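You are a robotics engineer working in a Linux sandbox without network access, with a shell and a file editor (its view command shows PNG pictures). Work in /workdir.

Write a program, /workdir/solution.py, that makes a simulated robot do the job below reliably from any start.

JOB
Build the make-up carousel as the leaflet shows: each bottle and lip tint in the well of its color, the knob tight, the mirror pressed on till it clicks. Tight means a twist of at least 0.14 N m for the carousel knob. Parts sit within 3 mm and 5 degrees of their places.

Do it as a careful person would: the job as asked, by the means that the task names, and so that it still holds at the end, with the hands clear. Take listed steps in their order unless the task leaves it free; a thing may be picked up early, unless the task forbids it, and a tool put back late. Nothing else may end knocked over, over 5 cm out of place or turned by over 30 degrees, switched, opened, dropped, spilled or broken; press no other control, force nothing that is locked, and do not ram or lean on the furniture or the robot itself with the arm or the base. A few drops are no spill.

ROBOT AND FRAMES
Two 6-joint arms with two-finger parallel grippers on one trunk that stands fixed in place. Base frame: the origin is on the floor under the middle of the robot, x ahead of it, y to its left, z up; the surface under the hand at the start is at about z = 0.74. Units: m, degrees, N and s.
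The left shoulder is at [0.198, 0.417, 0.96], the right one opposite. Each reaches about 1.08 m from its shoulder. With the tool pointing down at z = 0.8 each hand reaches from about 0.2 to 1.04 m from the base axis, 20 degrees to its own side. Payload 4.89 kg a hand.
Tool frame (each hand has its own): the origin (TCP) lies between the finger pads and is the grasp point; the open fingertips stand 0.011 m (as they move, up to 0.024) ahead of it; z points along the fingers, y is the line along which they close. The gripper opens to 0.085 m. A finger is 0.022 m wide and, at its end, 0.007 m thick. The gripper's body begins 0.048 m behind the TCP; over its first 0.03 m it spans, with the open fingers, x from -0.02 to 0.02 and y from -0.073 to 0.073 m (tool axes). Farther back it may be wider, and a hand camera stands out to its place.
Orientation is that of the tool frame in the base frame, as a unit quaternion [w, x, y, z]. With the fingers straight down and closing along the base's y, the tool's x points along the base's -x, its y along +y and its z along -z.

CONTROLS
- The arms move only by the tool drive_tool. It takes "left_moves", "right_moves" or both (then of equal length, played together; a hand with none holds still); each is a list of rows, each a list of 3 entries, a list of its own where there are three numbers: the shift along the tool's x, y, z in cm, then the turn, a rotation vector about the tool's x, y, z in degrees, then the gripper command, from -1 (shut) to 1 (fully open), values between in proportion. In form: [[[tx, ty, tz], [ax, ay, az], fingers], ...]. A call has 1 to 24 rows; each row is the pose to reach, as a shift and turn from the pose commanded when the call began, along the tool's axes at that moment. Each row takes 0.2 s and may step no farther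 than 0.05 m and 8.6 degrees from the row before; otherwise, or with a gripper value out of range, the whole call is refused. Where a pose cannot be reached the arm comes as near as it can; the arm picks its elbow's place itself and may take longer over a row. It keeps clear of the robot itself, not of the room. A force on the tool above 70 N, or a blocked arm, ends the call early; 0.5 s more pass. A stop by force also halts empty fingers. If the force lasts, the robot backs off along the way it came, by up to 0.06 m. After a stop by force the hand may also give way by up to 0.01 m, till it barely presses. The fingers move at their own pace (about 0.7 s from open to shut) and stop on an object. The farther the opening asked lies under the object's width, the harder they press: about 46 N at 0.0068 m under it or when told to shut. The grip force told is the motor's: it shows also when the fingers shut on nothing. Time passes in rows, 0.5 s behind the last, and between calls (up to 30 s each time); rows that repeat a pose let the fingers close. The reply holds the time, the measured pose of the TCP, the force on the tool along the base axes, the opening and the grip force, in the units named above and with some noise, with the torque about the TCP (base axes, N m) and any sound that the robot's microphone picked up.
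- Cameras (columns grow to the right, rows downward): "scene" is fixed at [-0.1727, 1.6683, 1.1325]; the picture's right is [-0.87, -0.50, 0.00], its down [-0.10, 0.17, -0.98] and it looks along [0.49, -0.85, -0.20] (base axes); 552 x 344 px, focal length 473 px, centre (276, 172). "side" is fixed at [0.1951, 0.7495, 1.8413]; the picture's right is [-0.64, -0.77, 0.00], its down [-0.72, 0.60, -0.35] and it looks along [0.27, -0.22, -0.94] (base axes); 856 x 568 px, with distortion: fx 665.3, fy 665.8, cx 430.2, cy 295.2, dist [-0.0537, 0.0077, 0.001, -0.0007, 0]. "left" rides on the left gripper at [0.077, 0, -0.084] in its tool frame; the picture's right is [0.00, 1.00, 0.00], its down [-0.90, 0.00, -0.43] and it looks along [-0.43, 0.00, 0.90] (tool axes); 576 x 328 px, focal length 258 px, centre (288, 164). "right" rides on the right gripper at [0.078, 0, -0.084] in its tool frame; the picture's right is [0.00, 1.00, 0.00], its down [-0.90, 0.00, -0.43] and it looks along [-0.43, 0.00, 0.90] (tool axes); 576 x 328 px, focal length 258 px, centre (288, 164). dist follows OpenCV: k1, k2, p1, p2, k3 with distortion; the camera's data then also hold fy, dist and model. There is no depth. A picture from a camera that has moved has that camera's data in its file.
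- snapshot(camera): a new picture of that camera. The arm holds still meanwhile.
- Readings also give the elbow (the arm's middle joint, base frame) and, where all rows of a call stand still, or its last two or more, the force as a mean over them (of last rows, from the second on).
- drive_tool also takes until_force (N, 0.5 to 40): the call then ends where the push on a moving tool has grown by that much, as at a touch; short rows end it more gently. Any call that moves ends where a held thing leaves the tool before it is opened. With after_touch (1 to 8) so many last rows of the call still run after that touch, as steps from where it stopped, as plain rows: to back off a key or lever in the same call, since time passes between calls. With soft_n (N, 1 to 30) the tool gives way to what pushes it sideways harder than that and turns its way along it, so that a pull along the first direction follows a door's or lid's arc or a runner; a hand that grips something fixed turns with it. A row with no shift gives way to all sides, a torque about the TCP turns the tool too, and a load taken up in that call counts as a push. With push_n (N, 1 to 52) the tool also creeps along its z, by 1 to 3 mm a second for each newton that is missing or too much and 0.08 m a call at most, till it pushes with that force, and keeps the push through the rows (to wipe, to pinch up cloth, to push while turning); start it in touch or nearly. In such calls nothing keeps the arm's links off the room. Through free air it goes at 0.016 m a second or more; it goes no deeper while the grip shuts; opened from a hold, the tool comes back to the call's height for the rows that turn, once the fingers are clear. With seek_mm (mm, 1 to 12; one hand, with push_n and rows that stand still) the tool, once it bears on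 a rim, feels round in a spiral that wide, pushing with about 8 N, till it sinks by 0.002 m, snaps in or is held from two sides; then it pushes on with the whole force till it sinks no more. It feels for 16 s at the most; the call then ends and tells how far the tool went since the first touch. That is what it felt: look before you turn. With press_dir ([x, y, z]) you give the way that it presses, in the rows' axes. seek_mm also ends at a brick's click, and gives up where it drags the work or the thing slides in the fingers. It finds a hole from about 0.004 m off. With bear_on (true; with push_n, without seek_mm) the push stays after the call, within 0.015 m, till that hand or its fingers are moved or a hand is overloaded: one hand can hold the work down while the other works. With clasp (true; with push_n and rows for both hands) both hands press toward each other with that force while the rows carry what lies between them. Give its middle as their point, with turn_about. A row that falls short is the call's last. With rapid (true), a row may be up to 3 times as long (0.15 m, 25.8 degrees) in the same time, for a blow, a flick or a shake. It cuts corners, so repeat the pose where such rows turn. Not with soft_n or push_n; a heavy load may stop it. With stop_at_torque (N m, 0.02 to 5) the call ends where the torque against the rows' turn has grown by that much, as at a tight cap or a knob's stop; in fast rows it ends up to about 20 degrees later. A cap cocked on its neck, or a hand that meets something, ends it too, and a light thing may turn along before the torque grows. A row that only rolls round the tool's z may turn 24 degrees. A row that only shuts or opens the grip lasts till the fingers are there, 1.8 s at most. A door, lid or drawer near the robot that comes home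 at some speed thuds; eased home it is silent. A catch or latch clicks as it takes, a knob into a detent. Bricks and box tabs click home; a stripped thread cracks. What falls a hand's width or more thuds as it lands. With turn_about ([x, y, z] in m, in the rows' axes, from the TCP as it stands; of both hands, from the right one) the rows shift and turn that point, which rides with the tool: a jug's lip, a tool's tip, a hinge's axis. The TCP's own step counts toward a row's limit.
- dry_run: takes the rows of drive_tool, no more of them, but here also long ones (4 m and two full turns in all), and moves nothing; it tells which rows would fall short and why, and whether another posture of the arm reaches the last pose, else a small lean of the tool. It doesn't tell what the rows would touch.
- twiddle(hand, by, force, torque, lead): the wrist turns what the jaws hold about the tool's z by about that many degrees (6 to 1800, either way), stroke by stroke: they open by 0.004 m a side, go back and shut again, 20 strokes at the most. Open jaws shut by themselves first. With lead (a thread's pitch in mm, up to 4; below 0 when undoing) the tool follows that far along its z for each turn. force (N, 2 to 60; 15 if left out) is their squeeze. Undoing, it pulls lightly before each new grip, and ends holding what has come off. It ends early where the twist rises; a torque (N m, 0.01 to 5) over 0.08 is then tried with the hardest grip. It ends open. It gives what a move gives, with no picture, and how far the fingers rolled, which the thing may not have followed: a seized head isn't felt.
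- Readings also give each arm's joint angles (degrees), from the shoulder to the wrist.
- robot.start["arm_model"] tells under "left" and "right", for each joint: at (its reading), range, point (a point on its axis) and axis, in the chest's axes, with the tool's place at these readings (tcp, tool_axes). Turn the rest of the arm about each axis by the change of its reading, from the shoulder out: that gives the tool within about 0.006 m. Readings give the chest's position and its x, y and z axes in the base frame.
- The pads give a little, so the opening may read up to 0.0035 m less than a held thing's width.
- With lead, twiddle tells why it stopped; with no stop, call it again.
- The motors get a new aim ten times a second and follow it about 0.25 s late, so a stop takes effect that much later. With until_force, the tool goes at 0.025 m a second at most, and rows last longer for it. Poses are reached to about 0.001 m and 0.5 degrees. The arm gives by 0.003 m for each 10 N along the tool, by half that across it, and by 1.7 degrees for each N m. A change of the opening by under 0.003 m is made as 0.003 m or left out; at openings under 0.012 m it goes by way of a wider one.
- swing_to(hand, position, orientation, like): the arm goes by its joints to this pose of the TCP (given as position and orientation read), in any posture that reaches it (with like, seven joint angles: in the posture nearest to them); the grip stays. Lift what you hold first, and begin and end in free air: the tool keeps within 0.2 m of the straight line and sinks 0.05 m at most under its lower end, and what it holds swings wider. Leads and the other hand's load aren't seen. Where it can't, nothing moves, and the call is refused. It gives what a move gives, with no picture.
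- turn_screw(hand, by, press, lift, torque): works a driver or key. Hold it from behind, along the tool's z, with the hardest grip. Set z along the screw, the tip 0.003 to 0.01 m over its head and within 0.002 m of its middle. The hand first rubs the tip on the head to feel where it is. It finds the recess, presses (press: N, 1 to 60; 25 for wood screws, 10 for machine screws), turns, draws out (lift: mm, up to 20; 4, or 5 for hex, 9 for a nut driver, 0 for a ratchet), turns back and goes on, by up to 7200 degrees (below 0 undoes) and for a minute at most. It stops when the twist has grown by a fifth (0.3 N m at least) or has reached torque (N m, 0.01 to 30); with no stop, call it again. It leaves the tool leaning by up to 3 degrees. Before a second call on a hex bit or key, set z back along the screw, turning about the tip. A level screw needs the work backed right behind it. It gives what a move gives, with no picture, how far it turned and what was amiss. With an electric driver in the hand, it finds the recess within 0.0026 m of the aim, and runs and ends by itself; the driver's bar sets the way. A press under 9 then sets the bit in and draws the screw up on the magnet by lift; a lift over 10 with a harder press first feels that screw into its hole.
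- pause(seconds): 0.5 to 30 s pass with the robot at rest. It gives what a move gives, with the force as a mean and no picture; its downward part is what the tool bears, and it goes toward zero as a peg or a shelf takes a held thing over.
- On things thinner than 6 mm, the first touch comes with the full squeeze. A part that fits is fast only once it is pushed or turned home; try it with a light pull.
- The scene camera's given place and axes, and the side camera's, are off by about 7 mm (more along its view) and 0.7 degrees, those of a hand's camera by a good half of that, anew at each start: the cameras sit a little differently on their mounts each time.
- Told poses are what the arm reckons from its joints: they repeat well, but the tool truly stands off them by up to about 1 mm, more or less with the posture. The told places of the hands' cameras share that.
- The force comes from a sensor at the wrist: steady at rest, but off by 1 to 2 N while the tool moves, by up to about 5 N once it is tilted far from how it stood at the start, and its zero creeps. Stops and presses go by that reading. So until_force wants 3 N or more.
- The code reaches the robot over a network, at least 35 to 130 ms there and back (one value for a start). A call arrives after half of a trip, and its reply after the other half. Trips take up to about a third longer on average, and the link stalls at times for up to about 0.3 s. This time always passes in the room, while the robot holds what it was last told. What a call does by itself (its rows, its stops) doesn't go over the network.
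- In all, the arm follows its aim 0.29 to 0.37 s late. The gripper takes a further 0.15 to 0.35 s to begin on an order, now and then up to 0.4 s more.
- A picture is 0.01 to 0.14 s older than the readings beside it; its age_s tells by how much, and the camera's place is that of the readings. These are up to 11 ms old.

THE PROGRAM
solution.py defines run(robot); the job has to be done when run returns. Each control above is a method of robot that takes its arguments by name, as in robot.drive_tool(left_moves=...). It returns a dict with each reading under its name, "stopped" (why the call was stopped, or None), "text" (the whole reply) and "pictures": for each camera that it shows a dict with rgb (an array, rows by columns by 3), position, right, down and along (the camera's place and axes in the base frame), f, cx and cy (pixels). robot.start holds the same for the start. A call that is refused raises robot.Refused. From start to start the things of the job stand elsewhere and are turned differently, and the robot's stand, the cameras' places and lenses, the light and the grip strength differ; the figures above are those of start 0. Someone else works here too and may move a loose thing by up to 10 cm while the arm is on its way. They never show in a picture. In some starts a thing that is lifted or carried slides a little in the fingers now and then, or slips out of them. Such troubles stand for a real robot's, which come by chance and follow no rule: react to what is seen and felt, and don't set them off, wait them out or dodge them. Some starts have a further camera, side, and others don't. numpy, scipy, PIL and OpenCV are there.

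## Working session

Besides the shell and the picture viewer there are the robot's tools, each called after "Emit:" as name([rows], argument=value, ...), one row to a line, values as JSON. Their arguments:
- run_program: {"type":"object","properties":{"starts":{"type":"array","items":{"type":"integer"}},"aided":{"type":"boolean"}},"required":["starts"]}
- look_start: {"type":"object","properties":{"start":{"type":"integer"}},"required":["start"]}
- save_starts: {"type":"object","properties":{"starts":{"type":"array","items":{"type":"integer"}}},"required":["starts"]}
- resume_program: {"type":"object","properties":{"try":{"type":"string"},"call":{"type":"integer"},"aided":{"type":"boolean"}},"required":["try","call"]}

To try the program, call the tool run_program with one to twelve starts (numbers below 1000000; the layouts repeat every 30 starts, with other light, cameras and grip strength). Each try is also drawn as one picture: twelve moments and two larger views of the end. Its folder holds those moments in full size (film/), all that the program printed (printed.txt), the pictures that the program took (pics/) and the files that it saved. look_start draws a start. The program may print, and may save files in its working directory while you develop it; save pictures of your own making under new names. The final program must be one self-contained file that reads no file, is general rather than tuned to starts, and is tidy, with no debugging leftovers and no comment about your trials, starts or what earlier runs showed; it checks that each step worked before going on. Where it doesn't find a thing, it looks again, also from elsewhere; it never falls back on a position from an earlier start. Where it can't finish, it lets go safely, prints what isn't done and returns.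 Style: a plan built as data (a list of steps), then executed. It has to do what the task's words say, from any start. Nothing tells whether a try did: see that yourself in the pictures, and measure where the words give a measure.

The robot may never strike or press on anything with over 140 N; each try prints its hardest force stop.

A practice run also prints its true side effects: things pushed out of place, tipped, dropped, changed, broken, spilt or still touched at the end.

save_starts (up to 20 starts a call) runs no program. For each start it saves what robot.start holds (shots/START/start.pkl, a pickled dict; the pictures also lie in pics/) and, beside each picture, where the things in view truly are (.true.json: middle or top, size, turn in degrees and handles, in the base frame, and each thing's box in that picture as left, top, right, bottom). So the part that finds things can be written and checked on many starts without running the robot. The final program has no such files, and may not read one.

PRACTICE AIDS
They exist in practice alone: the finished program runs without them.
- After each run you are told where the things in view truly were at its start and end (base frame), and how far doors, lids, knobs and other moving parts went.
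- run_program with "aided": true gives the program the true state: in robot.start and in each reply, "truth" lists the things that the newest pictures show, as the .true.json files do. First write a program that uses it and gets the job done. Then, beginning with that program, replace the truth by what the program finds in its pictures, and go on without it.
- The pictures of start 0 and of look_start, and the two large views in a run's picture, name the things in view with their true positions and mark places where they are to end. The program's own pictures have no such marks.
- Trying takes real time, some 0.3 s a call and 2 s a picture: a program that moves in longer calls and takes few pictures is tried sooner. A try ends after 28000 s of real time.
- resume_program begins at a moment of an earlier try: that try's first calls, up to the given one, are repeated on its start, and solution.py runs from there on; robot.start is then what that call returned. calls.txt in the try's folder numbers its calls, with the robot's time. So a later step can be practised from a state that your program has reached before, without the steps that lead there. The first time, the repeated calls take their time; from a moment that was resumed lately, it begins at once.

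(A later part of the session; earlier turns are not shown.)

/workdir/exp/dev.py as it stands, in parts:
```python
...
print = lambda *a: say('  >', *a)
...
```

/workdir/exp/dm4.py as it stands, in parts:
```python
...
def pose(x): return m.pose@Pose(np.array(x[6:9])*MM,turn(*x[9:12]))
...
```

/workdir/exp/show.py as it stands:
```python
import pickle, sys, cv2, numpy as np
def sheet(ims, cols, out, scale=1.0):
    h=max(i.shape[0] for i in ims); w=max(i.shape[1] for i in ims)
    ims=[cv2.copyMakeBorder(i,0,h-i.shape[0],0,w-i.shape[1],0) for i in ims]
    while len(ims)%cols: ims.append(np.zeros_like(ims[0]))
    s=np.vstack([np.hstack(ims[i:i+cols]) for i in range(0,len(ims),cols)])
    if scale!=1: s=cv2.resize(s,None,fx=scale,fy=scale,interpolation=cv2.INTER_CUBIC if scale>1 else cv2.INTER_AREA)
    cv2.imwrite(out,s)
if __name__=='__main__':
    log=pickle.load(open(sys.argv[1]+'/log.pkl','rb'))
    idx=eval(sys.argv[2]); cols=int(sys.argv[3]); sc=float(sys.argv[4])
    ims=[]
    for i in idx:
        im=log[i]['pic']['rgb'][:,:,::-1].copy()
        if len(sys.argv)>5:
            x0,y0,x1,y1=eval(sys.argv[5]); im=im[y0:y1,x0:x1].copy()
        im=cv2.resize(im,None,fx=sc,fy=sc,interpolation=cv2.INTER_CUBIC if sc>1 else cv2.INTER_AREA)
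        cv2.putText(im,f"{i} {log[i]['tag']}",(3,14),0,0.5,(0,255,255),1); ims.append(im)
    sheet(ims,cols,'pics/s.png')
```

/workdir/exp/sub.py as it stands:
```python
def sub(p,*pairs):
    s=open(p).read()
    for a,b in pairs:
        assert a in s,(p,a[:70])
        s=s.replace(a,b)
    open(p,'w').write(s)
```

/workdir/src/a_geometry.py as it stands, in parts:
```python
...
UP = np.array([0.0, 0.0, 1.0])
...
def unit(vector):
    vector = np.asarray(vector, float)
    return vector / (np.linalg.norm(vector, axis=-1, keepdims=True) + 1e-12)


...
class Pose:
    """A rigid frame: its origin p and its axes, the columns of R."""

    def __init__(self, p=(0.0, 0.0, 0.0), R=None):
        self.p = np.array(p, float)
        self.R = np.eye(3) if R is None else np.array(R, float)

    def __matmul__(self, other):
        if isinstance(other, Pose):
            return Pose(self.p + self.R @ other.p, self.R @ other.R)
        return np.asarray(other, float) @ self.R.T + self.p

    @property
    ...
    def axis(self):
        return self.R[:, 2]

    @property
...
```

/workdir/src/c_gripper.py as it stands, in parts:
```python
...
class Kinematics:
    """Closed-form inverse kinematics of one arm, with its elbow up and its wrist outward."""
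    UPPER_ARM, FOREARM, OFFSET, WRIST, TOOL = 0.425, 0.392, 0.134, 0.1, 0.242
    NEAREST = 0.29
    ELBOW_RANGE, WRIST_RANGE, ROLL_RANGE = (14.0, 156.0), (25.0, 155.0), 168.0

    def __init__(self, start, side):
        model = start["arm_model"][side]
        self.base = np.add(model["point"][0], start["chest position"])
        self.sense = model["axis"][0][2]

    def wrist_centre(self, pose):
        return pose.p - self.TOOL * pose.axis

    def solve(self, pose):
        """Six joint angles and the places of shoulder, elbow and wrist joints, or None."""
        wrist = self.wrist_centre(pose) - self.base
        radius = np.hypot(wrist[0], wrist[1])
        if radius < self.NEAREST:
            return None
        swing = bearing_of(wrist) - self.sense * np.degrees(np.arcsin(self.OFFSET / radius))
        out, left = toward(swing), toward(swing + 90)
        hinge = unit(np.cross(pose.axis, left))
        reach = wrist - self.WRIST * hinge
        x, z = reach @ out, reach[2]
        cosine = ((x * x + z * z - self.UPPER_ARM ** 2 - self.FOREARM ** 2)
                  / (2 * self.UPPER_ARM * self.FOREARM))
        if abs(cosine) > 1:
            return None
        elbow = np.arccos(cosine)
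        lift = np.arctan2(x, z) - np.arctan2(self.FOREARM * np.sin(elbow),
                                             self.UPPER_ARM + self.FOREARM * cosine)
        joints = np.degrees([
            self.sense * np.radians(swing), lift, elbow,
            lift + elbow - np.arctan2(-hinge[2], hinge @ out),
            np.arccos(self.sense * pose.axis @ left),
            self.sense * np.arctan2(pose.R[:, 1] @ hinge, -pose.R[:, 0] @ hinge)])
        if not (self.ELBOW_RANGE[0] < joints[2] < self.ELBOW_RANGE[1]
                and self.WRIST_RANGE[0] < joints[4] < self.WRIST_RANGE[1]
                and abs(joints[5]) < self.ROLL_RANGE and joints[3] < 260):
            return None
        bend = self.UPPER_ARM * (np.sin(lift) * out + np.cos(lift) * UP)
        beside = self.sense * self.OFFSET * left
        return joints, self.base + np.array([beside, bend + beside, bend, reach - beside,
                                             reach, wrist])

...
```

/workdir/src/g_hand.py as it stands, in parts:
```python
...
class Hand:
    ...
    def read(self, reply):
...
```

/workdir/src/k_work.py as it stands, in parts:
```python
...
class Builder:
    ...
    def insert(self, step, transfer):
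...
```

```bash
cd /workdir; cat src/k_work.py src/l_plan.py; cat exp/dev.py
```

```text
# ---------------------------------------------------------------------------
# Taking parts and putting them in their places
# ---------------------------------------------------------------------------

TOUCH = 5.0
CREEP = 1 * MM
LOOK_HEIGHT = 0.03
ATTEMPTS = 8
STROKES, TIGHT = 20, 0.21
DIPS = [np.zeros(3)] * 2 + [toward(137.5 * k) * 0.45 * k ** 0.5 * MM for k in range(1, 14)]


@dataclass(frozen=True)
class Step:
    """A part and its seat, in millimetres and degrees in the frame of its host.

    entry: the height at which its underside first meets the host.
    yaw: its turn, if that matters; like: the part that it is to be turned like.
    finish: what is done once it touches. spare: how far above its seat it is let go.
    """
    kind: str
    host: str
    height: float
    entry: float
    at: tuple = (0.0, 0.0)
    yaw: float = None
    like: str = None
    finish: str = "slide"
    spare: float = 0.0

    def seat(self, scene):
        host = scene.one(self.host).pose
        axes = scene.one(self.like).pose.R if self.like else host.R @ turn(z=self.yaw or 0.0)
        return Pose(host @ (np.append(self.at, self.height) * MM), axes)

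    @property
    def depth(self):
        return (self.entry - self.height) * MM

    def landings(self, scene):
        seat, rise = self.seat(scene).raised(self.spare * MM), self.depth + LOOK_HEIGHT
        if self.like and SHAPES[self.kind].symmetry == 180:
            return [Landing(seat @ Pose(R=turn(z=yaw)), rise, 40.0 * (yaw > 0)) for yaw in range(0, 180, 45)]
        return [Landing(seat, rise, spin_cost=40.0 * bool(self.like))]

    def suits(self, grasp):
        """A part to be screwed on has to be held on the tool's axis."""
        return self.finish != "screw" or (grasp.tool.tilt > 179 and np.hypot(*grasp.tool.p[:2]) < 0.1 * MM)


class Fitting:
    """The last stretch of a held part's way, from just over its host to its seat."""

    def __init__(self, step, transfer, lookout):
        self.step, self.hand, self.lookout, self.scene = step, transfer.hand, lookout, lookout.scene
        self.spin = step.seat(self.scene).inverse @ transfer.goal.raised(-step.spare * MM)
        self.opening = transfer.grasp.opening
        foot = self.scene.one("foot")
        self.marks = [part for part in [foot, *self.scene.riders(foot)] if part.kind in LARGE_PARTS][-1:]
        if step.host == "knob":
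            self.marks.append(self.scene.one("knob"))
        self.views = []

    @property
    def seat(self):
        return self.step.seat(self.scene) @ self.spin

    def tool_at(self, height):
        """Where the tool is when the part is that high over its seat."""
        return self.seat.raised(height) @ self.hand.grip.inverse

    @property
    def height(self):
        return self.hand.pose.p[2] - self.tool_at(0.0).p[2]

    def look(self):
        self.views.append(self.hand.look())
        self.lookout.follow_load(self.hand, self.views[-1])
        for mark in self.marks:
            self.lookout.follow_host(mark, self.views, self.hand.load)

    def line_up(self):
        hand, depth = self.hand, self.step.depth
        if self.step.host in ("foot", "knob"):
            self.views += hand.look_from_both_sides(self.marks[0])
            hand.move(self.tool_at(depth + LOOK_HEIGHT))
        self.look()
        hand.move(self.tool_at(depth + 0.015), step=0.015)
        hand.lower(self.tool_at(depth + 4 * MM), TOUCH)
        self.look()

    def find_way_in(self, bite=5 * MM):
        """Dips the part into its opening, a little to one side and another where it catches."""
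        hand, depth = self.hand, self.step.depth
        for offset in DIPS:
            hand.move(self.tool_at(depth + 2.5 * MM).moved(offset))
            if hand.lower(self.tool_at(depth - bite).moved(offset), 3.5, CREEP) < bite / 2:
                return
            hand.move(hand.pose.raised(5 * MM))
            self.views = []
            self.look()
        raise Setback(f"the {self.step.kind} does not go in")

    def slide(self):
        """Lowers the part to its seat, and presses it there if it is a tight fit."""
        hand, spare = self.hand, self.step.spare * MM
        self.find_way_in()
        goal = hand.pose.raised(spare - self.height)
        if self.height > spare + 8 * MM:
            hand.lower(goal.raised(4 * MM), TOUCH)
        hand.lower(goal.raised(0.0 if spare else -3 * MM), 3.5, CREEP)
        if self.height > spare + SEATED:
            hand.press_down(goal)
        print(self.step.kind, "left", mm(self.height))
        if self.height > spare + 2 * SEATED:
            raise Setback(f"the {self.step.kind} does not go home")

    def screw(self):
        """Sets the knob on the thread, runs it down stroke by stroke and tightens it."""
        hand = self.hand
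        self.find_way_in(3.4 * MM)
        hand.lower(self.tool_at(SEATED), 3.0, CREEP)
        hand.load = None
        for _ in range(STROKES):
            if hand.roll_left < 60:
                hand.regrip(self.opening)
            pace = ROW_ROLL if self.height > 4 * MM else 15.0
            print("stroke", mm(self.height), hand.roll_left, hand.twist)
            if hand.roll(hand.roll_left, pace, push_n=3, stop_at_torque=0.08)["stopped"] and self.tighten():
                return
        raise Failure("the knob does not get tight")

    def tighten(self):
        """Turns on in small steps while the twist grows, bearing down so that the foot stays; tells if it is tight."""
        hand = self.hand
        idle = hand.regrip(self.opening)
        for count in range(16):
            hand.roll(3.0, 3.0, push_n=15)
            twist = hand.twist - idle
            print("twist", hand.twist, idle)
            if twist > TIGHT or twist < 0.01 * (count - 2):
                break
        hand.drive([hand.pose] * 4, push_n=1)
        return twist > TIGHT

    def press(self):
        """Pushes the part onto its pin till it clicks."""
        hand, clicks = self.hand, self.hand.clicks
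        hand.move(self.tool_at(self.step.depth + 2.5 * MM))
        hand.look()
        hand.lower(self.tool_at(-3 * MM), 3.5, CREEP)
        for _ in range(10):
            print("press", mm(self.height), hand.force.tolist(), hand.clicks - clicks)
            if hand.force[2] > 50 or hand.clicks > clicks:
                break
            hand.drive([hand.pose.raised(-2 * MM)])
        hand.lower(hand.pose.raised(-0.012), 6.0, 2 * MM)


class Builder:
    def __init__(self, robot):
        self.robot, self.scene = robot, Scene()
        self.hands = left, right = [Hand(robot, side, self.scene) for side in ("left", "right")]
        left.partner, right.partner = right, left
        self.lookout = Lookout(self.scene, self.hands)
        self.transfer = None

    def direct(self, step, thing, pose=None, without=()):
        """The best transfer straight to the seat, sparing the second hand where the first does well."""
        options = []
        for hand in self.hands:
            if not options or options[0].cost > 50:
                planner = Planner(hand, thing, without)
                options += filter(None, [planner.transfer(step.landings(self.scene), step.suits, pose)])
        return min(options, key=lambda option: option.cost + 15 * (not option.hand.camera.calibrated), default=None)

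    def detour(self, thing, will_do):
        """A transfer to a free spot on the tray from which the job can go on."""
        for hand in self.hands:
            planner = Planner(hand, thing)
            for rest, landings in planner.rests():
                transfer = planner.transfer(landings)
                if transfer and will_do(rest):
                    return transfer
        return None

    def plan(self, step, thing):
        """The thing to move next and how, and whether that brings the step's part to its seat."""
        transfer = self.direct(step, thing)
        if transfer:
            return thing, transfer, True
        transfer = self.detour(thing, lambda rest: self.direct(step, thing, rest))
        if transfer:
            return thing, transfer, False
        raise Setback(f"there is no way to take the {thing.kind}")

    def attempt(self, step):
        """Moves one part, and tells whether that has brought the step's part to its seat."""
        scene, lookout = self.scene, self.lookout
        lookout.find(step.kind)
        thing = min(scene.loose(step.kind), key=lambda each: flat_distance(each.pose.p, self.hands[0].arm.base))
        if thing.pose.tilt > 2 or thing.kind in ("bearing", "knob"):
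            hand = lookout.nearest_hand(thing.middle)
            lookout.calibrate(hand)
            lookout.inspect(hand, thing)
        thing, transfer, final = self.plan(step, thing)
        lookout.calibrate(transfer.hand)
        self.transfer = transfer
        self.take(thing, transfer)
        if final:
            self.insert(step, transfer)
        else:
            self.set_down(transfer)
        return final

    def take(self, thing, transfer):
        hand, grasp = transfer.hand, transfer.grasp
        thing.pose, hand.asked = transfer.source, grasp.opening
        tool = thing.pose @ grasp.tool
        if not hand.travel(tool.raised(HOVER), then=[tool]):
            hand.shunned.append(tool)
            raise Setback(f"no way to the {thing.kind}")
        views = [hand.look()]
        self.lookout.confirm(thing, views)
        views += hand.look_from_both_sides(thing)
        self.lookout.confirm(thing, views)
        for other in self.lookout.audit(views, thing):
            raise Setback(f"the {other.kind} is no longer where it was")
        tool = thing.pose @ grasp.tool
        hand.move(tool.raised(HOVER))
        if hand.lower(tool.raised(2 * MM), TOUCH + 2) > 2 * MM:
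            hand.shunned.append(tool)
            self.lookout.lose(thing)
            raise Setback(f"something is in the way of the {thing.kind}")
        views.append(hand.look())
        self.lookout.confirm(thing, views)
        hand.move(thing.pose @ grasp.tool)
        off = (thing.pose @ grasp.tool).inverse @ hand.pose.p
        grip = Pose(-off * [1, 0, 1]) @ grasp.tool.inverse
        hand.jaws(0.0)
        if abs(hand.opening + 0.5 * MM - grasp.width) > 2.5 * MM:
            self.lookout.lose(thing)
            raise Setback(f"the fingers have missed the {thing.kind}")
        hand.load, hand.grip = thing, grip
        hand.move(hand.pose.raised(0.025), step=0.01)
        self.lookout.follow_load(hand, hand.look())

    def let_go(self, transfer, rise):
        hand = transfer.hand
        hand.load = None
        hand.jaws(transfer.grasp.opening)
        hand.drive(straight(hand.pose, hand.pose.raised(rise), 0.02))

    def set_down(self, transfer):
        hand = transfer.hand
        tool = transfer.goal @ hand.grip.inverse
        if not hand.travel(tool.raised(0.03), then=[tool]):
            hand.shunned.append(tool)
            raise Setback(f"no way to set the {hand.load.kind} down")
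        hand.lower(tool.raised(4 * MM), TOUCH)
        hand.lower(tool.raised(-3 * MM), 3.0, CREEP)
        thing = hand.load
        self.let_go(transfer, HOVER)
        if thing.pose.tilt < 45:
            spot = np.append(thing.pose.p[:2], self.scene.level)
            thing.pose = Pose(spot, turn_onto(thing.pose.axis, UP) @ thing.pose.R)

    def insert(self, step, transfer):
        hand, thing = transfer.hand, transfer.hand.load
        fitting, rise = Fitting(step, transfer, self.lookout), step.depth + LOOK_HEIGHT
        if not hand.travel(fitting.tool_at(rise), then=[fitting.tool_at(0.0)]):
            hand.shunned.append(fitting.tool_at(0.0))
            raise Setback(f"no way to the {step.host}")
        try:
            fitting.line_up()
            getattr(fitting, step.finish)()
        except Setback as setback:
            if not (hand.is_empty and step.finish == "slide"):
                hand.drive(straight(hand.pose, hand.pose.raised(max(0.0, rise - fitting.height)), 0.01))
                raise
            print(setback)
        thing.host, thing.pose = self.scene.one(step.host), fitting.seat
        self.let_go(transfer, rise - fitting.height)
        if not self.lookout.shows_seated(hand, thing):
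            self.lookout.lose(thing)
            raise Setback(f"the {thing.kind} is not on its seat")

    def put_away(self, transfer):
        """Lays the load on a free spot of the tray, tilted as it lay before."""
        hand, thing = transfer.hand, transfer.hand.load
        planner = Planner(hand, thing)
        for spot, yaw in itertools.product(self.scene.free_spots(thing, hand.arm.base, 6), range(0, 360, 45)):
            rest = Pose(spot, turn(z=yaw) @ transfer.source.R)
            rest = rest.raised(-self.scene.height_over_ground(rest @ thing.shape.cloud))
            tool = rest @ hand.grip.inverse
            if (hand.can_take(tool) and planner.room_cost(tool, transfer.grasp, HOVER) < np.inf
                    and hand.travel(tool.raised(0.04), then=[tool])):
                hand.lower(tool.raised(-0.03), 3.0, 2 * MM)
                self.let_go(transfer, HOVER)
                self.lookout.lose(thing)
                return
        raise Failure(f"there is no room to put the {thing.kind} down")

    def recover(self):
        """Gets the working hand empty and clear after a setback."""
        if self.transfer:
            hand = self.transfer.hand
            try:
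                if hand.load and not hand.is_empty:
                    self.put_away(self.transfer)
            except Setback as setback:
                print(setback)
                return self.recover()
            if hand.load:
                self.lookout.lose(hand.load)
            self.let_go(self.transfer, 0.03)
            self.transfer = None

    def clear_hands(self):
        with contextlib.suppress(Setback, Failure):
            self.recover()
            for hand in self.hands:
                hand.park()

    def perform(self, step):
        for hand in self.hands:
            hand.shunned.clear()
        for _ in range(ATTEMPTS):
            try:
                if self.attempt(step):
                    self.transfer = None
                    return
            except Setback as setback:
                print(f"Trying again: {setback}.")
                self.recover()
        raise Failure(f"the {step.kind} could not be put in its place")


# ---------------------------------------------------------------------------
# The job, in the leaflet's order
# ---------------------------------------------------------------------------

POST_TOP = 160.5

PLAN = [
    Step("bearing", "foot", 20.0, POST_TOP),
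    Step("large tier", "foot", 29.0, POST_TOP),
    *[Step("divider", "large tier", PLATE, 16.5, toward(yaw)[:2] * SLOT_RADIUS, yaw) for yaw in (0, 90, 180, 270)],
    *[Step(f"{colour} bottle", "large tier", PLATE, 16.0, WELLS[colour]) for colour in BOTTLES],
    Step("spacer", "foot", 62.5, POST_TOP),
    Step("small tier", "foot", 108.5, POST_TOP, like="large tier"),
    Step("washer", "foot", 146.5, POST_TOP, spare=4.0),
    Step("knob", "foot", 148.0, POST_TOP, finish="screw"),
    *[Step(f"{colour} tint", "small tier", PLATE, 16.0, WELLS[colour]) for colour in TINTS],
    Step("mirror", "knob", 19.5, 29.3, like="small tier", finish="press"),
]


def run(robot):
    builder, to_do = Builder(robot), list(PLAN)
    try:
        builder.lookout.survey()
        while to_do:
            builder.perform(to_do[0])
            to_do.pop(0)
    except (Setback, Failure) as trouble:
        print(f"Stopping: {trouble}. Not done: {', '.join(step.kind for step in to_do)}.")
    builder.clear_hands()


# ======================= dev harness (not part of the solution) =======================
import pickle, json, os, time, traceback, glob, sys
DEV = json.load(open('/workdir/dev.json'))
WALL = {}; LOGF = None; T0 = time.time()
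def say(*a):
    builtins.print(*a, file=LOGF, flush=True)
import builtins
print = lambda *a: say('  >', *a)
def mm(v, n=1): return np.round(np.asarray(v, float) * 1000, n).tolist()
class Spy:
    def __init__(s, robot, n=0):
        s.r, s.n, s.start, s.Refused, s.truth, s.t = robot, n, robot.start, robot.Refused, None, 0
    def __getattr__(s, name):
        f = getattr(s.r, name)
        def g(**k):
            s.n += 1
            t0 = time.time(); rep = f(**k); WALL[name] = WALL.get(name, 0) + time.time() - t0
            s.t = rep.get('time_s', s.t)
            if rep.get('truth'): s.truth = rep['truth']
            opts = {a: b for a, b in k.items() if 'moves' not in a and a != 'press_dir'}
            side = 'right' if 'right_moves' in k or k.get('hand') == 'right' else 'left'
            if name not in ('snapshot', 'dry_run') and (opts or rep.get('stopped') or abs(rep[side + '_contact_force'][2]) > 9 or 'sound' in rep['text']):
                txt = [l for l in rep['text'].split('\n') if not l.startswith(('left_', 'right_', 'chest', 'time_s', 'truth')) and 'joints allow' not in l]
                say('    #%d %s %s z=%.1f F=%s w=%.1f | %s' % (s.n, name[:5], opts, rep[side + '_position'][2] * 1e3, rep[side + '_contact_force'], rep[side + '_width'] * 1e3, ' '.join(txt).replace('the force on the tool changed by as much as was asked; the commanded pose now lies on the row\'s line, as far along as the tool got', 'TOUCH').replace(' (left hand)', '')[:DEV.get('text', 160)]))
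            return rep
        return g
def plain(P): return None if P is None else (P.p, P.R)
def state_of(b):
    T = b.scene.things; ix = lambda t: T.index(t) if t in T else None
    return dict(things=[(t.kind, plain(t.pose), t.score, ix(t.host)) for t in T], tray=(plain(b.scene.tray), b.scene.tray_half), leaflet=b.scene.leaflet,
                hands=[((plain(h.camera.given), plain(h.camera.error)), h.camera.tray_colour, h.camera.calibrated, h.asked, ix(h.load), plain(h.grip), plain(h.pose), h.opening) for h in b.hands], seen=b.lookout.last_seen)
def restore(b, S):
    sc = b.scene; sc.things = [Thing(k, Pose(*p), s) for k, p, s, h in S['things']]
    for t, (k, p, s, h) in zip(sc.things, S['things']): t.host = None if h is None else sc.things[h]
    sc.set_tray(Pose(*S['tray'][0]), S['tray'][1]); sc.leaflet = S['leaflet']; b.lookout.last_seen = S['seen']
    for h, (m, c, cal, asked, load, grip, pose, w) in zip(b.hands, S['hands']):
        h.camera.given, h.camera.error, h.camera.tray_colour, h.camera.calibrated, h.asked = Pose(*m[0]), Pose(*m[1]), c, cal, asked
        h.load, h.grip = None if load is None else sc.things[load], grip and Pose(*grip)
def traced(cls, name, after):
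    f = getattr(cls, name)
    def g(self, *a, **k):
        fin = after(self, *a, **k)
        try: r = f(self, *a, **k)
        except Setback as e: say('  !', name, e); raise
        fin(r); return r
    setattr(cls, name, g)
def delta(frame, a, b): return '%s %s' % (mm(frame.R.T @ (b.p - a.p), 2), np.round(frame.R.T @ turn_of(b.R @ a.R.T), 1).tolist())
def t_accept(self, thing, seen):
    say('  seen', thing.kind, '%.2f' % seen.score, delta(B.cur.pose, thing.pose, seen.pose), 't%.0f' % seen.pose.tilt); return lambda r: 0
def t_host(self, host, views, *a, **k):
    p = host.pose; return lambda r: say('  host', host.kind, np.round(r, 2), delta(B.cur.pose, p, host.pose))
def t_load(self, hand, *a, **k):
    g = hand.grip; return lambda r: say('  load', r if r is None else np.round(r, 2), delta(Pose(), g, hand.grip), 'w%.1f' % (hand.opening * 1e3))
def t_take(self, thing, tr):
    g = tr.grasp; B.cur = tr.hand
    say('  take #%d' % B.robot.n, thing.kind, tr.hand.side, 'c%.0f lean %.0f world %.0f/%.0f tip %s gap %.0f' % (tr.cost, -np.degrees(np.arctan2(g.tool.R[2, 0], -g.tool.R[2, 2])), 180 - (tr.source @ g.tool).tilt, 180 - (tr.goal @ g.tool).tilt, mm(g.tool @ (UP * tip_reach(g.width)), 0), g.gap * 1e3)); return lambda r: 0
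def t_look(self):
    def fin(v):
        B.cur = self; B.shots += 1
        pickle.dump(dict(state_of(B), side=self.side, call=B.robot.n), open('st/%03d.pkl' % B.shots, 'wb')); say('  pic', B.shots) if DEV.get('pics') else 0
    return fin
def checkpoint(b, i):
    b.hands[0].read(b.robot.pause(seconds=0.5))
    pickle.dump(dict(state_of(b), call=b.robot.n), open('cp%02d.pkl' % i, 'wb'))
    say('CP %d call %d t=%.0f cpu=%.0f pic=%d' % (i, b.robot.n, b.robot.t, time.process_time(), b.shots), PLAN[i].kind if i < len(PLAN) else '')
def t_perform(self, step):
    i = [k for k, s in enumerate(PLAN) if s is step][0]
    if i > DEV.get('until', 99): raise KeyboardInterrupt
    if i != DEV.get('step'): checkpoint(self, i)
    return lambda r: 0
_run, _init = run, Builder.__init__
def b_init(self, robot):
    global B
    if DEV.get('resume'): robot.start = dict(robot.start, pictures=pickle.load(open('/workdir/runs/%s/start.pkl' % DEV['resume'], 'rb')))
    pickle.dump(robot.start['pictures'], open('start.pkl', 'wb'))
    _init(self, robot); B = self; self.cur, self.shots = self.hands[0], 0
    if DEV.get('resume'):
        S = pickle.load(open('/workdir/runs/%s/cp%02d.pkl' % (DEV['resume'], DEV['step']), 'rb')); restore(self, S); robot.n = S['call']
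        self.lookout.survey = lambda: None
        perform, done = self.perform, PLAN[:DEV['step']] + [PLAN[i] for i in DEV.get('skip', [])]
        self.perform = lambda step: None if any(step is s for s in done) else perform(step)
Builder.__init__ = b_init
for c, n, f in ((Lookout, 'accept', t_accept), (Lookout, 'follow_host', t_host), (Lookout, 'follow_load', t_load), (Builder, 'take', t_take), (Hand, 'look', t_look), (Builder, 'perform', t_perform)):
    traced(c, n, f)
def run(robot):
    global LOGF
    LOGF = open('log.txt', 'w'); os.makedirs('st', exist_ok=True)
    try: _run(Spy(robot))
    except KeyboardInterrupt: pass
    except Exception: say(traceback.format_exc()[-400:] if not isinstance(sys.exception(), Setback) else ''); builtins.print('EXC', traceback.format_exc()[-60:])
    builtins.print(open('log.txt').read().count('CP '), 'CPs', [l.strip()[2:] for l in open('log.txt') if 'Trying' in l or 'Stopping' in l][-4:])
    say('END t=%.0f cpu=%.0f wall=%.0f' % (B.robot.t, time.process_time(), time.time() - T0), {k: round(v) for k, v in WALL.items()})
```

```bash
cd /workdir; cat lg exp/sub.py exp/lib.py exp/ov.py | head -120; grep -v "^    #" runs/029_start2/log.txt | grep -v "seen\|host\|load" | cut -c1-150 | head -60
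```

```text
#!/bin/sh
# usage: lg [run prefix] -> compact log
cat $(ls -d /workdir/runs/${1}* | tail -1)/log.txt | sed "s/{'until_force': /uf/; s/} z/ z/; s/, /,/g; s/stopped in row/r/; s/-0\.0,/0,/g; s/-0\.0\]/0]/g; s/\b0\.0\b/0/g; s/^ *//; s/ drive / /" | grep -v pause | cut -c1-${2:-220}
def sub(p,*pairs):
    s=open(p).read()
    for a,b in pairs:
        assert a in s,(p,a[:70])
        s=s.replace(a,b)
    open(p,'w').write(s)
import pickle,sys,glob,json,time
for f in sorted(glob.glob('/workdir/src/*.py')): exec(compile(open(f).read(),f,'exec'))
from show import sheet
class FakeRobot:
    class Refused(Exception): pass
    def __init__(s,n): s.start=pickle.load(open(f'/workdir/shots/{n%30}/start.pkl','rb'))
def truth(s): return json.load(open(f'/workdir/shots/{s%30}/pics/000_scene.true.json'))['things']
def runlog(s): return pickle.load(open(sorted(glob.glob(f'/workdir/runs/0*_start{s}/log.pkl'))[-1],'rb'))
def views_of(log,mounts=None):
    mounts=mounts or {'left':Pose(),'right':Pose()}; V=[]
    for l in log:
        v=View(l['pic'],Camera(mounts[l['cam']]),Pose(l['p'],l['R']),l['w']); v.tag=l['tag']; v.cam=l['cam']; v.raw=l['pic']['rgb']; V.append(v)
    return V
def pic_log(run):
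    out=[]
    for f in sorted(glob.glob(run+'/pics/*.png')):
        n,cam=f.split('/')[-1][:-4].split('_')
        if n=='000' or cam not in('left','right'): continue
        pic=json.load(open(f[:-4]+'.json')); pic['rgb']=cv2.imread(f)[:,:,::-1].copy()
        ax=Rotation.from_matrix(np.array([pic['right'],pic['down'],pic['along']]).T).as_matrix()
        tool=Pose(pic['position'],ax)@CAMERA_ON_TOOL.inverse
        out.append(dict(cam=cam,pic=pic,p=tool.p,R=tool.R,w=0.085,tag=''))
    return out
def survey_log(s):
    run=sorted(glob.glob(f'/workdir/runs/00[78]_start{s}'))[-1]; L=pic_log(run)
    k=0
    for l in L:
        if l['pic']['position'][2]>1.22: l['tag']='wide'
        else: l['tag']='survey' if k<8 else 'calib'; k+=1
    return L
STARTS=[0,2,4,5,6,7,8,9,10,12,13,15,16,17,25]
def scene_of(V):
    sc=Scene(); sc.set_tray(*find_tray([v for v in V if v.cam=='left'],sc.level)[:2]); sc.set_leaflet(*find_leaflet(sc,[v for v in V if v.cam=='left'])); return sc
def ortho(V,frame,half,pitch,z=0.0):
    g=level_grid(frame.raised(z),half,pitch); acc=np.zeros(g.shape); W=np.zeros(g.shape[:2])
    for v in V:
        px=v.project(g); w=v.contains(px)*(sample(v.uncovered(),px)>0.99)*unit(v.camera.p-g)[...,2]**60+1e-30
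        b=w>W; acc[b]=sample(v.raw.astype(np.float32),px)[b]; W[b]=w[b]
    return acc[::-1,:,::-1].astype(np.uint8).copy()
NAMES={'carousel foot':'foot','turntable bearing':'bearing','large carousel tier':'large tier','carousel divider':'divider','carousel spacer':'spacer','small carousel tier':'small tier'}
def kind_of(n): return NAMES.get(n) or n.split()[0]+(' bottle' if 'lacquer' in n else ' tint')
def true_things(T,upright=True):
    out=[]
    for t in T:
        k=kind_of(t['name'])
        if upright and t['tilt']>2: continue
        out.append(Thing(k,Pose([*t['centre'][:2],t['foot_top_z'][0]],turn(z=t['yaw']))))
    return out
def overlay(v,things,S=2,colour=(0,255,0)):
    im=cv2.resize(v.raw[:,:,::-1],None,fx=S,fy=S,interpolation=cv2.INTER_CUBIC)
    for t in things:
        e=outline(v,t,[o.placed for o in things if o is not t])
        for p in (e.pixels+0.5)*S-0.5: cv2.circle(im,(int(p[0]*16),int(p[1]*16)),12,colour,-1,cv2.LINE_AA,4)
    return im
def calibrated(s):
    p,R,T=pickle.load(open('/workdir/pics/cal.pkl','rb'))[s]
    V=views_of(survey_log(s),{'left':Pose(p,R),'right':Pose()})
    return V,[Thing(k,Pose(a,b)) for k,a,b in T]
def detected(s):
    p,R,T=pickle.load(open(f'/workdir/pics/det{s}.pkl','rb'))
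    V=views_of(survey_log(s),{'left':Pose(p,R),'right':Pose()})
    return V,[Thing(k,Pose(a,b),c) for k,a,b,c in T]
def crop(v,t,others=(),S=None,size=150,draw=True,pad=1.3):
    c=v.project(t.middle); half=pad*v.focal*t.shape.extent/(v.camera.inverse@t.middle)[2]; S=size/2/half
    M=np.array([[S,0,(half-c[0])*S],[0,S,(half-c[1])*S]])
    im=cv2.warpAffine((255*(v.raw[:,:,::-1]/255.)**0.8).astype(np.uint8),M,(size,size),flags=cv2.INTER_CUBIC)
    if draw:
        e=outline(v,t,[o.placed for o in others if o is not t])
        for p in e.pixels@M[:,:2].T+M[:,2]: cv2.circle(im,(int(p[0]*16),int(p[1]*16)),12,(0,255,0),-1,cv2.LINE_AA,4)
    return im
def crops(V,t,T=(),n=4,**k):
    ok=[v for v in V if v.contains(v.project(t.middle),12) and (v.camera.inverse@t.middle)[2]>0 and outline(v,t).share>0.6]
    ok=sorted(ok,key=lambda v:np.linalg.norm(v.camera.p-t.middle))[:n]
    ims=[crop(v,t,T,**k) for v in ok]; sz=k.get('size',150)
    return ims+[np.zeros((sz,sz,3),np.uint8)]*(n-len(ims))
def mm(v,n=1): return np.round(np.asarray(v,float)*1000,n).tolist()
def builder_at(run,name):
    """A Builder without a robot, in a saved state."""
    run=sorted(glob.glob('/workdir/runs/'+run+'*'))[0]; S=pickle.load(open(f'{run}/{name}.pkl','rb'))
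    b=Builder(FakeRobot(int(run.split('start')[-1]))); sc=b.scene
    sc.things=[Thing(k,Pose(*p),s) for k,p,s,h in S['things']]
    for t,x in zip(sc.things,S['things']): t.host=None if x[3] is None else sc.things[x[3]]
    sc.set_tray(Pose(*S['tray'][0]),S['tray'][1]); sc.leaflet=S['leaflet']
    for h,(m,c,cal,asked,load,grip,pose,w) in zip(b.hands,S['hands']):
        h.camera.given,h.camera.error,h.camera.tray_colour,h.camera.calibrated,h.asked=Pose(*m[0]),Pose(*m[1]),c,cal,asked
        h.load,h.grip,h.pose,h.opening=None if load is None else sc.things[load],grip and Pose(*grip),Pose(*pose),w
    return b
# usage: ov.py run "[pic numbers]" cols scale [crop x0,y0,x1,y1] [nodraw]
from lib import *
def load_state(run,n):
    S=pickle.load(open(f'/workdir/runs/{run}/st/{n:03d}.pkl','rb'))
    T=[Thing(k,Pose(*p),s) for k,p,s,h in S['things']]
    for t,x in zip(T,S['things']): t.host=None if x[3] is None else T[x[3]]
    m,c,cal,asked,load,grip,pose,w=S['hands'][S['side']=='right']
    fs=[f for f in sorted(glob.glob(f'/workdir/runs/{run}/pics/*.png')) if f.endswith(('left.png','right.png')) and '/000_' not in f]
    f=fs[n-1+len(fs)-len(glob.glob(f'/workdir/runs/{run}/st/*.pkl'))]
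    pic=json.load(open(f[:-4]+'.json')); pic['rgb']=cv2.imread(f)[:,:,::-1].copy()
    cam=Camera(pic,Pose(*pose)); cam.given,cam.error,cam.tray_colour=Pose(*m[0]),Pose(*m[1]),c
    v=View(pic['rgb'],cam,Pose(*pose),w,None if load is None else T[load],grip and Pose(*grip)); v.raw=pic['rgb']
    return v,T,S
if __name__=='__main__':
    run=glob.glob('/workdir/runs/'+sys.argv[1]+'*')[0].split('/')[-1]; sc=float(sys.argv[4]); ims=[]
    for n in eval(sys.argv[2]):
        v,T,S=load_state(run,n); v.raw=(255*(v.raw/255.)**0.8).astype(np.uint8)
        im=overlay(v,[] if len(sys.argv)>6 else T,sc)
        if len(sys.argv)>5 and sys.argv[5]!='-':
            x0,y0,x1,y1=(np.array(eval(sys.argv[5]))*sc).astype(int); im=im[y0:y1,x0:x1].copy()
        cv2.putText(im,str(n),(3,14),0,0.5,(0,255,255),1); ims.append(im)
    sheet(ims,int(sys.argv[3]),'/workdir/pics/a.png')
CP 0 call 57 t=93 cpu=38 pic=18 bearing
  take #67 bearing left c39 lean 38 world 38/37 tip [3.0, 6.0, 8.0] gap 6
  > bearing left -1.0
  > seated bearing 0.61 [-0.2, -0.8, -0.0] 20.0
CP 1 call 106 t=166 cpu=48 pic=31 large tier
  take #106 large tier left c16 lean 30 world 30/30 tip [-4.0, 6.0, 22.0] gap 6
  > large tier left -0.2
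  > seated large tier 0.87 [-0.5, 0.8, 0.4] 29.4
CP 2 call 139 t=219 cpu=57 pic=39 divider
  take #139 divider left c3 lean -0 world 0/0 tip [0.0, 0.0, 31.0] gap 6
  > divider left -3.2
  > seated divider 0.72 [3.5, 1.8, 0.0] 34.2
  > seated divider 0.73 [-0.0, -0.3, -0.1] 34.0
CP 3 call 176 t=268 cpu=62 pic=50 divider
  take #176 divider left c4 lean 7 world 7/7 tip [0.0, 0.0, 31.0] gap 6
  > divider left -2.9
  > seated divider 0.0 [-7.5, -7.5, 0.0] 34.2
  > seated divider 0.39 [1.0, 0.6, 4.2] 38.4
  > Trying again: the divider is not on its seat.
  take #222 divider left c9 lean 7 world 7/8 tip [0.0, 0.0, 24.0] gap 6
  > Trying again: the left arm fell short: out of reach.
  take #259 divider left c4 lean 7 world 7/8 tip [0.0, 0.0, 31.0] gap 6
  > Trying again: the left arm fell short: out of reach.
  > Trying again: there is no way to take the divider.
  > Trying again: there is no way to take the divider.
  > Trying again: there is no way to take the divider.
  > Trying again: there is no way to take the divider.
  > Trying again: there is no way to take the divider.
  > Stopping: the divider could not be put in its place. Not done: divider, divider, divider, red bottle, teal bottle, yellow bottle, blue bottle, spa
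END t=665 cpu=2581 wall=3363 {'dry_run': 116, 'drive_tool': 571, 'snapshot': 48, 'pause': 19}
```

```bash
cd /workdir; awk '/^CP 1 /,/^CP 2 /' runs/029_start2/log.txt | cut -c1-130 | tail -14; awk '/^CP 1 /,/^CP 2 /' runs/029_start3/log.txt | cut -c1-130 | tail -12;  awk '/^CP 13 /,/^CP 14 /' runs/029_start1/log.txt | cut -c1-170 | head -16; grep -c . runs/029_start1/calls.txt; tail -n 3 runs/029_start*/log.txt | cut -c1-200
```

```text
  load 0.71 [0.56, -0.27, 0.15] [-3.0, 0.1, -5.4] w24.0
  load 0.37 [2.66, 0.34, 4.96] [-4.1, -0.1, -6.9] w24.0
  host foot 0.0 [0.0, 0.0, 0.0] [0.0, 0.0, 0.0]
    #126 drive {'until_force': 5.0} z=959.9 F=[-0.8, -1.1, -1.0] w=24.0 | 
  load 0.59 [0.04, -0.43, 0.23] [3.1, -0.1, 5.4] w24.0
  host foot 0.0 [0.0, 0.0, 0.0] [0.0, 0.0, 0.0]
    #129 drive {'until_force': 3.5} z=951.6 F=[0.4, -1.1, -1.6] w=24.0 | 
    #130 drive {'until_force': 5.0} z=906.2 F=[0.3, -2.4, -2.9] w=24.0 | stopped in row 12: TOUCH
    #131 drive {'until_force': 3.5} z=905.6 F=[-0.9, -1.6, -2.0] w=24.0 | stopped in row 4: TOUCH
    #135 drive {'until_force': 6.0} z=824.4 F=[1.4, -2.6, 1.3] w=24.0 | stopped in row 4: TOUCH
  > large tier left -0.2
  > seated large tier 0.87 [-0.5, 0.8, 0.4] 29.4
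    #139 pause {'seconds': 0.5} z=986.4 F=[-0.6, -0.8, -0.6] w=37.6 | 
CP 2 call 139 t=219 cpu=57 pic=39 divider
CP 13 call 508 t=685 cpu=139 pic=146 knob
  seen knob 0.73 [0.11, 0.06, 0.13] [-0.0, -0.0, 0.0] t0
  take #517 knob left c15 lean -0 world 0/0 tip [0.0, 0.0, 6.0] gap 6
  seen knob 0.70 [0.28, -0.19, 0.12] [-0.0, 0.0, 0.0] t0
  seen knob 0.71 [-0.46, 0.01, 0.84] [0.0, 0.0, 0.0] t0
    #526 drive {'until_force': 7.0} z=779.8 F=[-0.5, 1.0, 0.7] w=42.0 | 
  seen knob 0.69 [-0.06, 0.06, -0.27] [-0.0, -0.0, 0.0] t0
  load 0.68 [-0.05, -0.01, -0.6] [0.0, -0.0, 0.0] w29.3
    #533 drive {} z=952.1 F=[0.0, 1.1, 0.1] w=0.0 | heard: thud stopped in row 7: the held thing left the tool; the commanded pose is now the measured one
  > Trying again: the knob has slipped out of the fingers.
  seen knob 0.60 [0.19, -0.21, 0.06] [0.3, -0.8, -1.0] t129
  > Trying again: there is no way to take the knob.
  seen knob 0.58 [0.26, 0.01, 0.45] [-0.2, 0.9, -1.1] t128
  > Trying again: there is no way to take the knob.
  seen knob 0.59 [-0.13, 0.08, -0.15] [0.1, -0.5, 0.1] t129
  > Trying again: there is no way to take the knob.
609
==> runs/029_start1/log.txt <==
  > Trying again: there is no way to take the knob.
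  > Stopping: the knob could not be put in its place. Not done: knob, pink tint, orange tint, purple tint, brown tint, mirror.
END t=1021 cpu=709 wall=1924 {'dry_run': 184, 'drive_tool': 907, 'snapshot': 76, 'pause': 31}

==> runs/029_start2/log.txt <==
  > Trying again: there is no way to take the divider.
  > Stopping: the divider could not be put in its place. Not done: divider, divider, divider, red bottle, teal bottle, yellow bottle, blue bottle, spacer, small tier, washer, knob, pink tint, orange t
END t=665 cpu=2581 wall=3363 {'dry_run': 116, 'drive_tool': 571, 'snapshot': 48, 'pause': 19}

==> runs/029_start3/log.txt <==
  > Trying again: the bearing is nowhere to be seen.
  > Stopping: the bearing could not be put in its place. Not done: bearing, large tier, divider, divider, divider, divider, red bottle, teal bottle, yellow bottle, blue bottle, spacer, small tier, was
END t=525 cpu=125 wall=608 {'dry_run': 59, 'drive_tool': 322, 'snapshot': 63, 'pause': 18}
```

```bash
cd /workdir; cp -r src /tmp/src_029; cat > /tmp/e1.py <<'EOF'
import sys; sys.path.insert(0,'/workdir/exp')
from sub import sub
sub('src/a_geometry.py',
('''    """A rigid frame: its origin p and its axes, the columns of R."""''',
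 '''    """A rigid frame, or an array of them: its origin p and its axes, the columns of R."""'''),
('''    def __matmul__(self, other):
        if isinstance(other, Pose):
            return Pose(self.p + self.R @ other.p, self.R @ other.R)
        return np.asarray(other, float) @ self.R.T + self.p
''','''    @classmethod
    def stack(cls, poses):
        return cls([pose.p for pose in poses], [pose.R for pose in poses])

    def __getitem__(self, index):
        return Pose(self.p[index], self.R[index])

    def __matmul__(self, other):
        if isinstance(other, Pose):
            return Pose(self.p + np.matvec(self.R, other.p), self.R @ other.R)
        return np.asarray(other, float) @ self.R.mT + (self.p if self.p.ndim == 1 else self.p[..., None, :])
'''),
('return self.R[:, 2]\n','return self.R[..., 2]\n'))
s=open('src/c_gripper.py').read()
i=s.index('    def solve(self, pose):')
s=s[:i]+'''    def solve(self, pose):
        """How near a pose lies to the arm's limits (0 at ease, 1 and more beyond them), the roll of the
        wrist there in degrees, and the places of the wrist's three joints."""
        wrist = self.wrist_centre(pose) - self.base
        radius = np.hypot(wrist[..., 0], wrist[..., 1])
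        swing = np.arctan2(wrist[..., 1], wrist[..., 0]) - self.sense * np.arcsin(np.minimum(self.OFFSET / radius, 1))
        out = np.stack([np.cos(swing), np.sin(swing), 0 * swing], -1)
        left = np.cross(UP, out)
        hinge = unit(np.cross(pose.axis, left))
        reach = wrist - self.WRIST * hinge
        x, z = dot(reach, out), reach[..., 2]
        elbow = np.arccos(np.clip((x * x + z * z - self.UPPER_ARM ** 2 - self.FOREARM ** 2)
                                  / (2 * self.UPPER_ARM * self.FOREARM), -1, 1))
        lift = np.arctan2(x, z) - np.arctan2(self.FOREARM * np.sin(elbow),
                                             self.UPPER_ARM + self.FOREARM * np.cos(elbow))
        elbow, pitch, yaw, roll = np.degrees([
            elbow, lift + elbow - np.arctan2(-hinge[..., 2], dot(hinge, out)),
            np.arccos(np.clip(self.sense * dot(pose.axis, left), -1, 1)),
            self.sense * np.arctan2(dot(pose.R[..., 1], hinge), -dot(pose.R[..., 0], hinge))])
        spare = np.min([(elbow - self.ELBOW_RANGE[0]) / 25, (self.ELBOW_RANGE[1] - elbow) / 8,
                        (yaw - self.YAW_RANGE[0]) / 20, (self.YAW_RANGE[1] - yaw) / 20, (self.PITCH_RANGE - pitch) / 5,
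                        (self.ROLL_RANGE - np.abs(roll)) / 25, (radius - self.NEAREST) / 0.04], 0)
        joints = self.base + np.stack([reach - self.sense * self.OFFSET * left, reach, wrist], -2)
        return np.maximum(1 - spare, 0.0), roll, joints
'''
s=s.replace("ELBOW_RANGE, WRIST_RANGE, ROLL_RANGE = (14.0, 156.0), (25.0, 155.0), 168.0","ELBOW_RANGE, YAW_RANGE, PITCH_RANGE, ROLL_RANGE = (14.0, 156.0), (25.0, 155.0), 260.0, 168.0")
open('src/c_gripper.py','w').write(s)
EOF
python /tmp/e1.py; python -c "
import numpy as np; print(np.__version__, hasattr(np,'matvec'), hasattr(np,'vecdot'))"; grep -n "solve\|strain\|leaflet" src/*.py | grep -v "^src/c_" | cut -c1-150
```

```text
2.3.5 True True
src/d_fit.py:311:            steps = np.linalg.solve(normal, right).reshape(-1, 6)
src/d_fit.py:314:            steps = np.linalg.solve(normal[:-6, :-6], right[:-6]).reshape(-1, 6)
src/f_scene.py:12:        self.tray_rim = self.leaflet = np.zeros((0, 3))
src/f_scene.py:20:    def set_leaflet(self, left, right):
src/f_scene.py:21:        """Covers the leaflet with points, given the ends of its lower edge."""
src/f_scene.py:25:        self.leaflet = np.vstack([edge + slope * rise for rise in np.arange(0, LEAFLET_LENGTH, 0.01)])
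src/f_scene.py:73:        points = np.vstack([self.leaflet] + [thing.pose @ thing.shape.cloud for thing in self.besides(*without)])
src/g_hand.py:166:        """Whether the arm reaches the pose and keeps off the table, the leaflet and the other arm."""
src/g_hand.py:167:        solution = self.arm.solve(pose)
src/g_hand.py:173:        if np.linalg.norm(self.scene.leaflet[::7, None] - joints, axis=2).min(initial=1.0) < 0.085:
src/g_hand.py:205:            if self.arm.solve(pose.moved(inward * pull)):
src/h_search.py:45:def find_leaflet(scene, views):
src/h_search.py:46:    """The ends of the leaflet's lower edge; if it isn't seen, all the room behind the tray."""
src/h_search.py:90:        if len(scene.leaflet):
src/h_search.py:91:            self.on_table &= KDTree(scene.leaflet[:, :2]).query(self.grid[..., :2])[0] > 0.012
src/i_grasp.py:134:        return 20 * max(map(self.hand.arm.strain, ends)) ** 2 + abs(self.hand.arm.solve(tool)[0][5]) / 90
src/j_look.py:44:        """Puts the tray and the leaflet into the scene and tells whether the whole tray was seen."""
src/j_look.py:48:            self.scene.set_leaflet(*find_leaflet(self.scene, views))
src/l_plan.py:2:# The job, in the leaflet's order
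```

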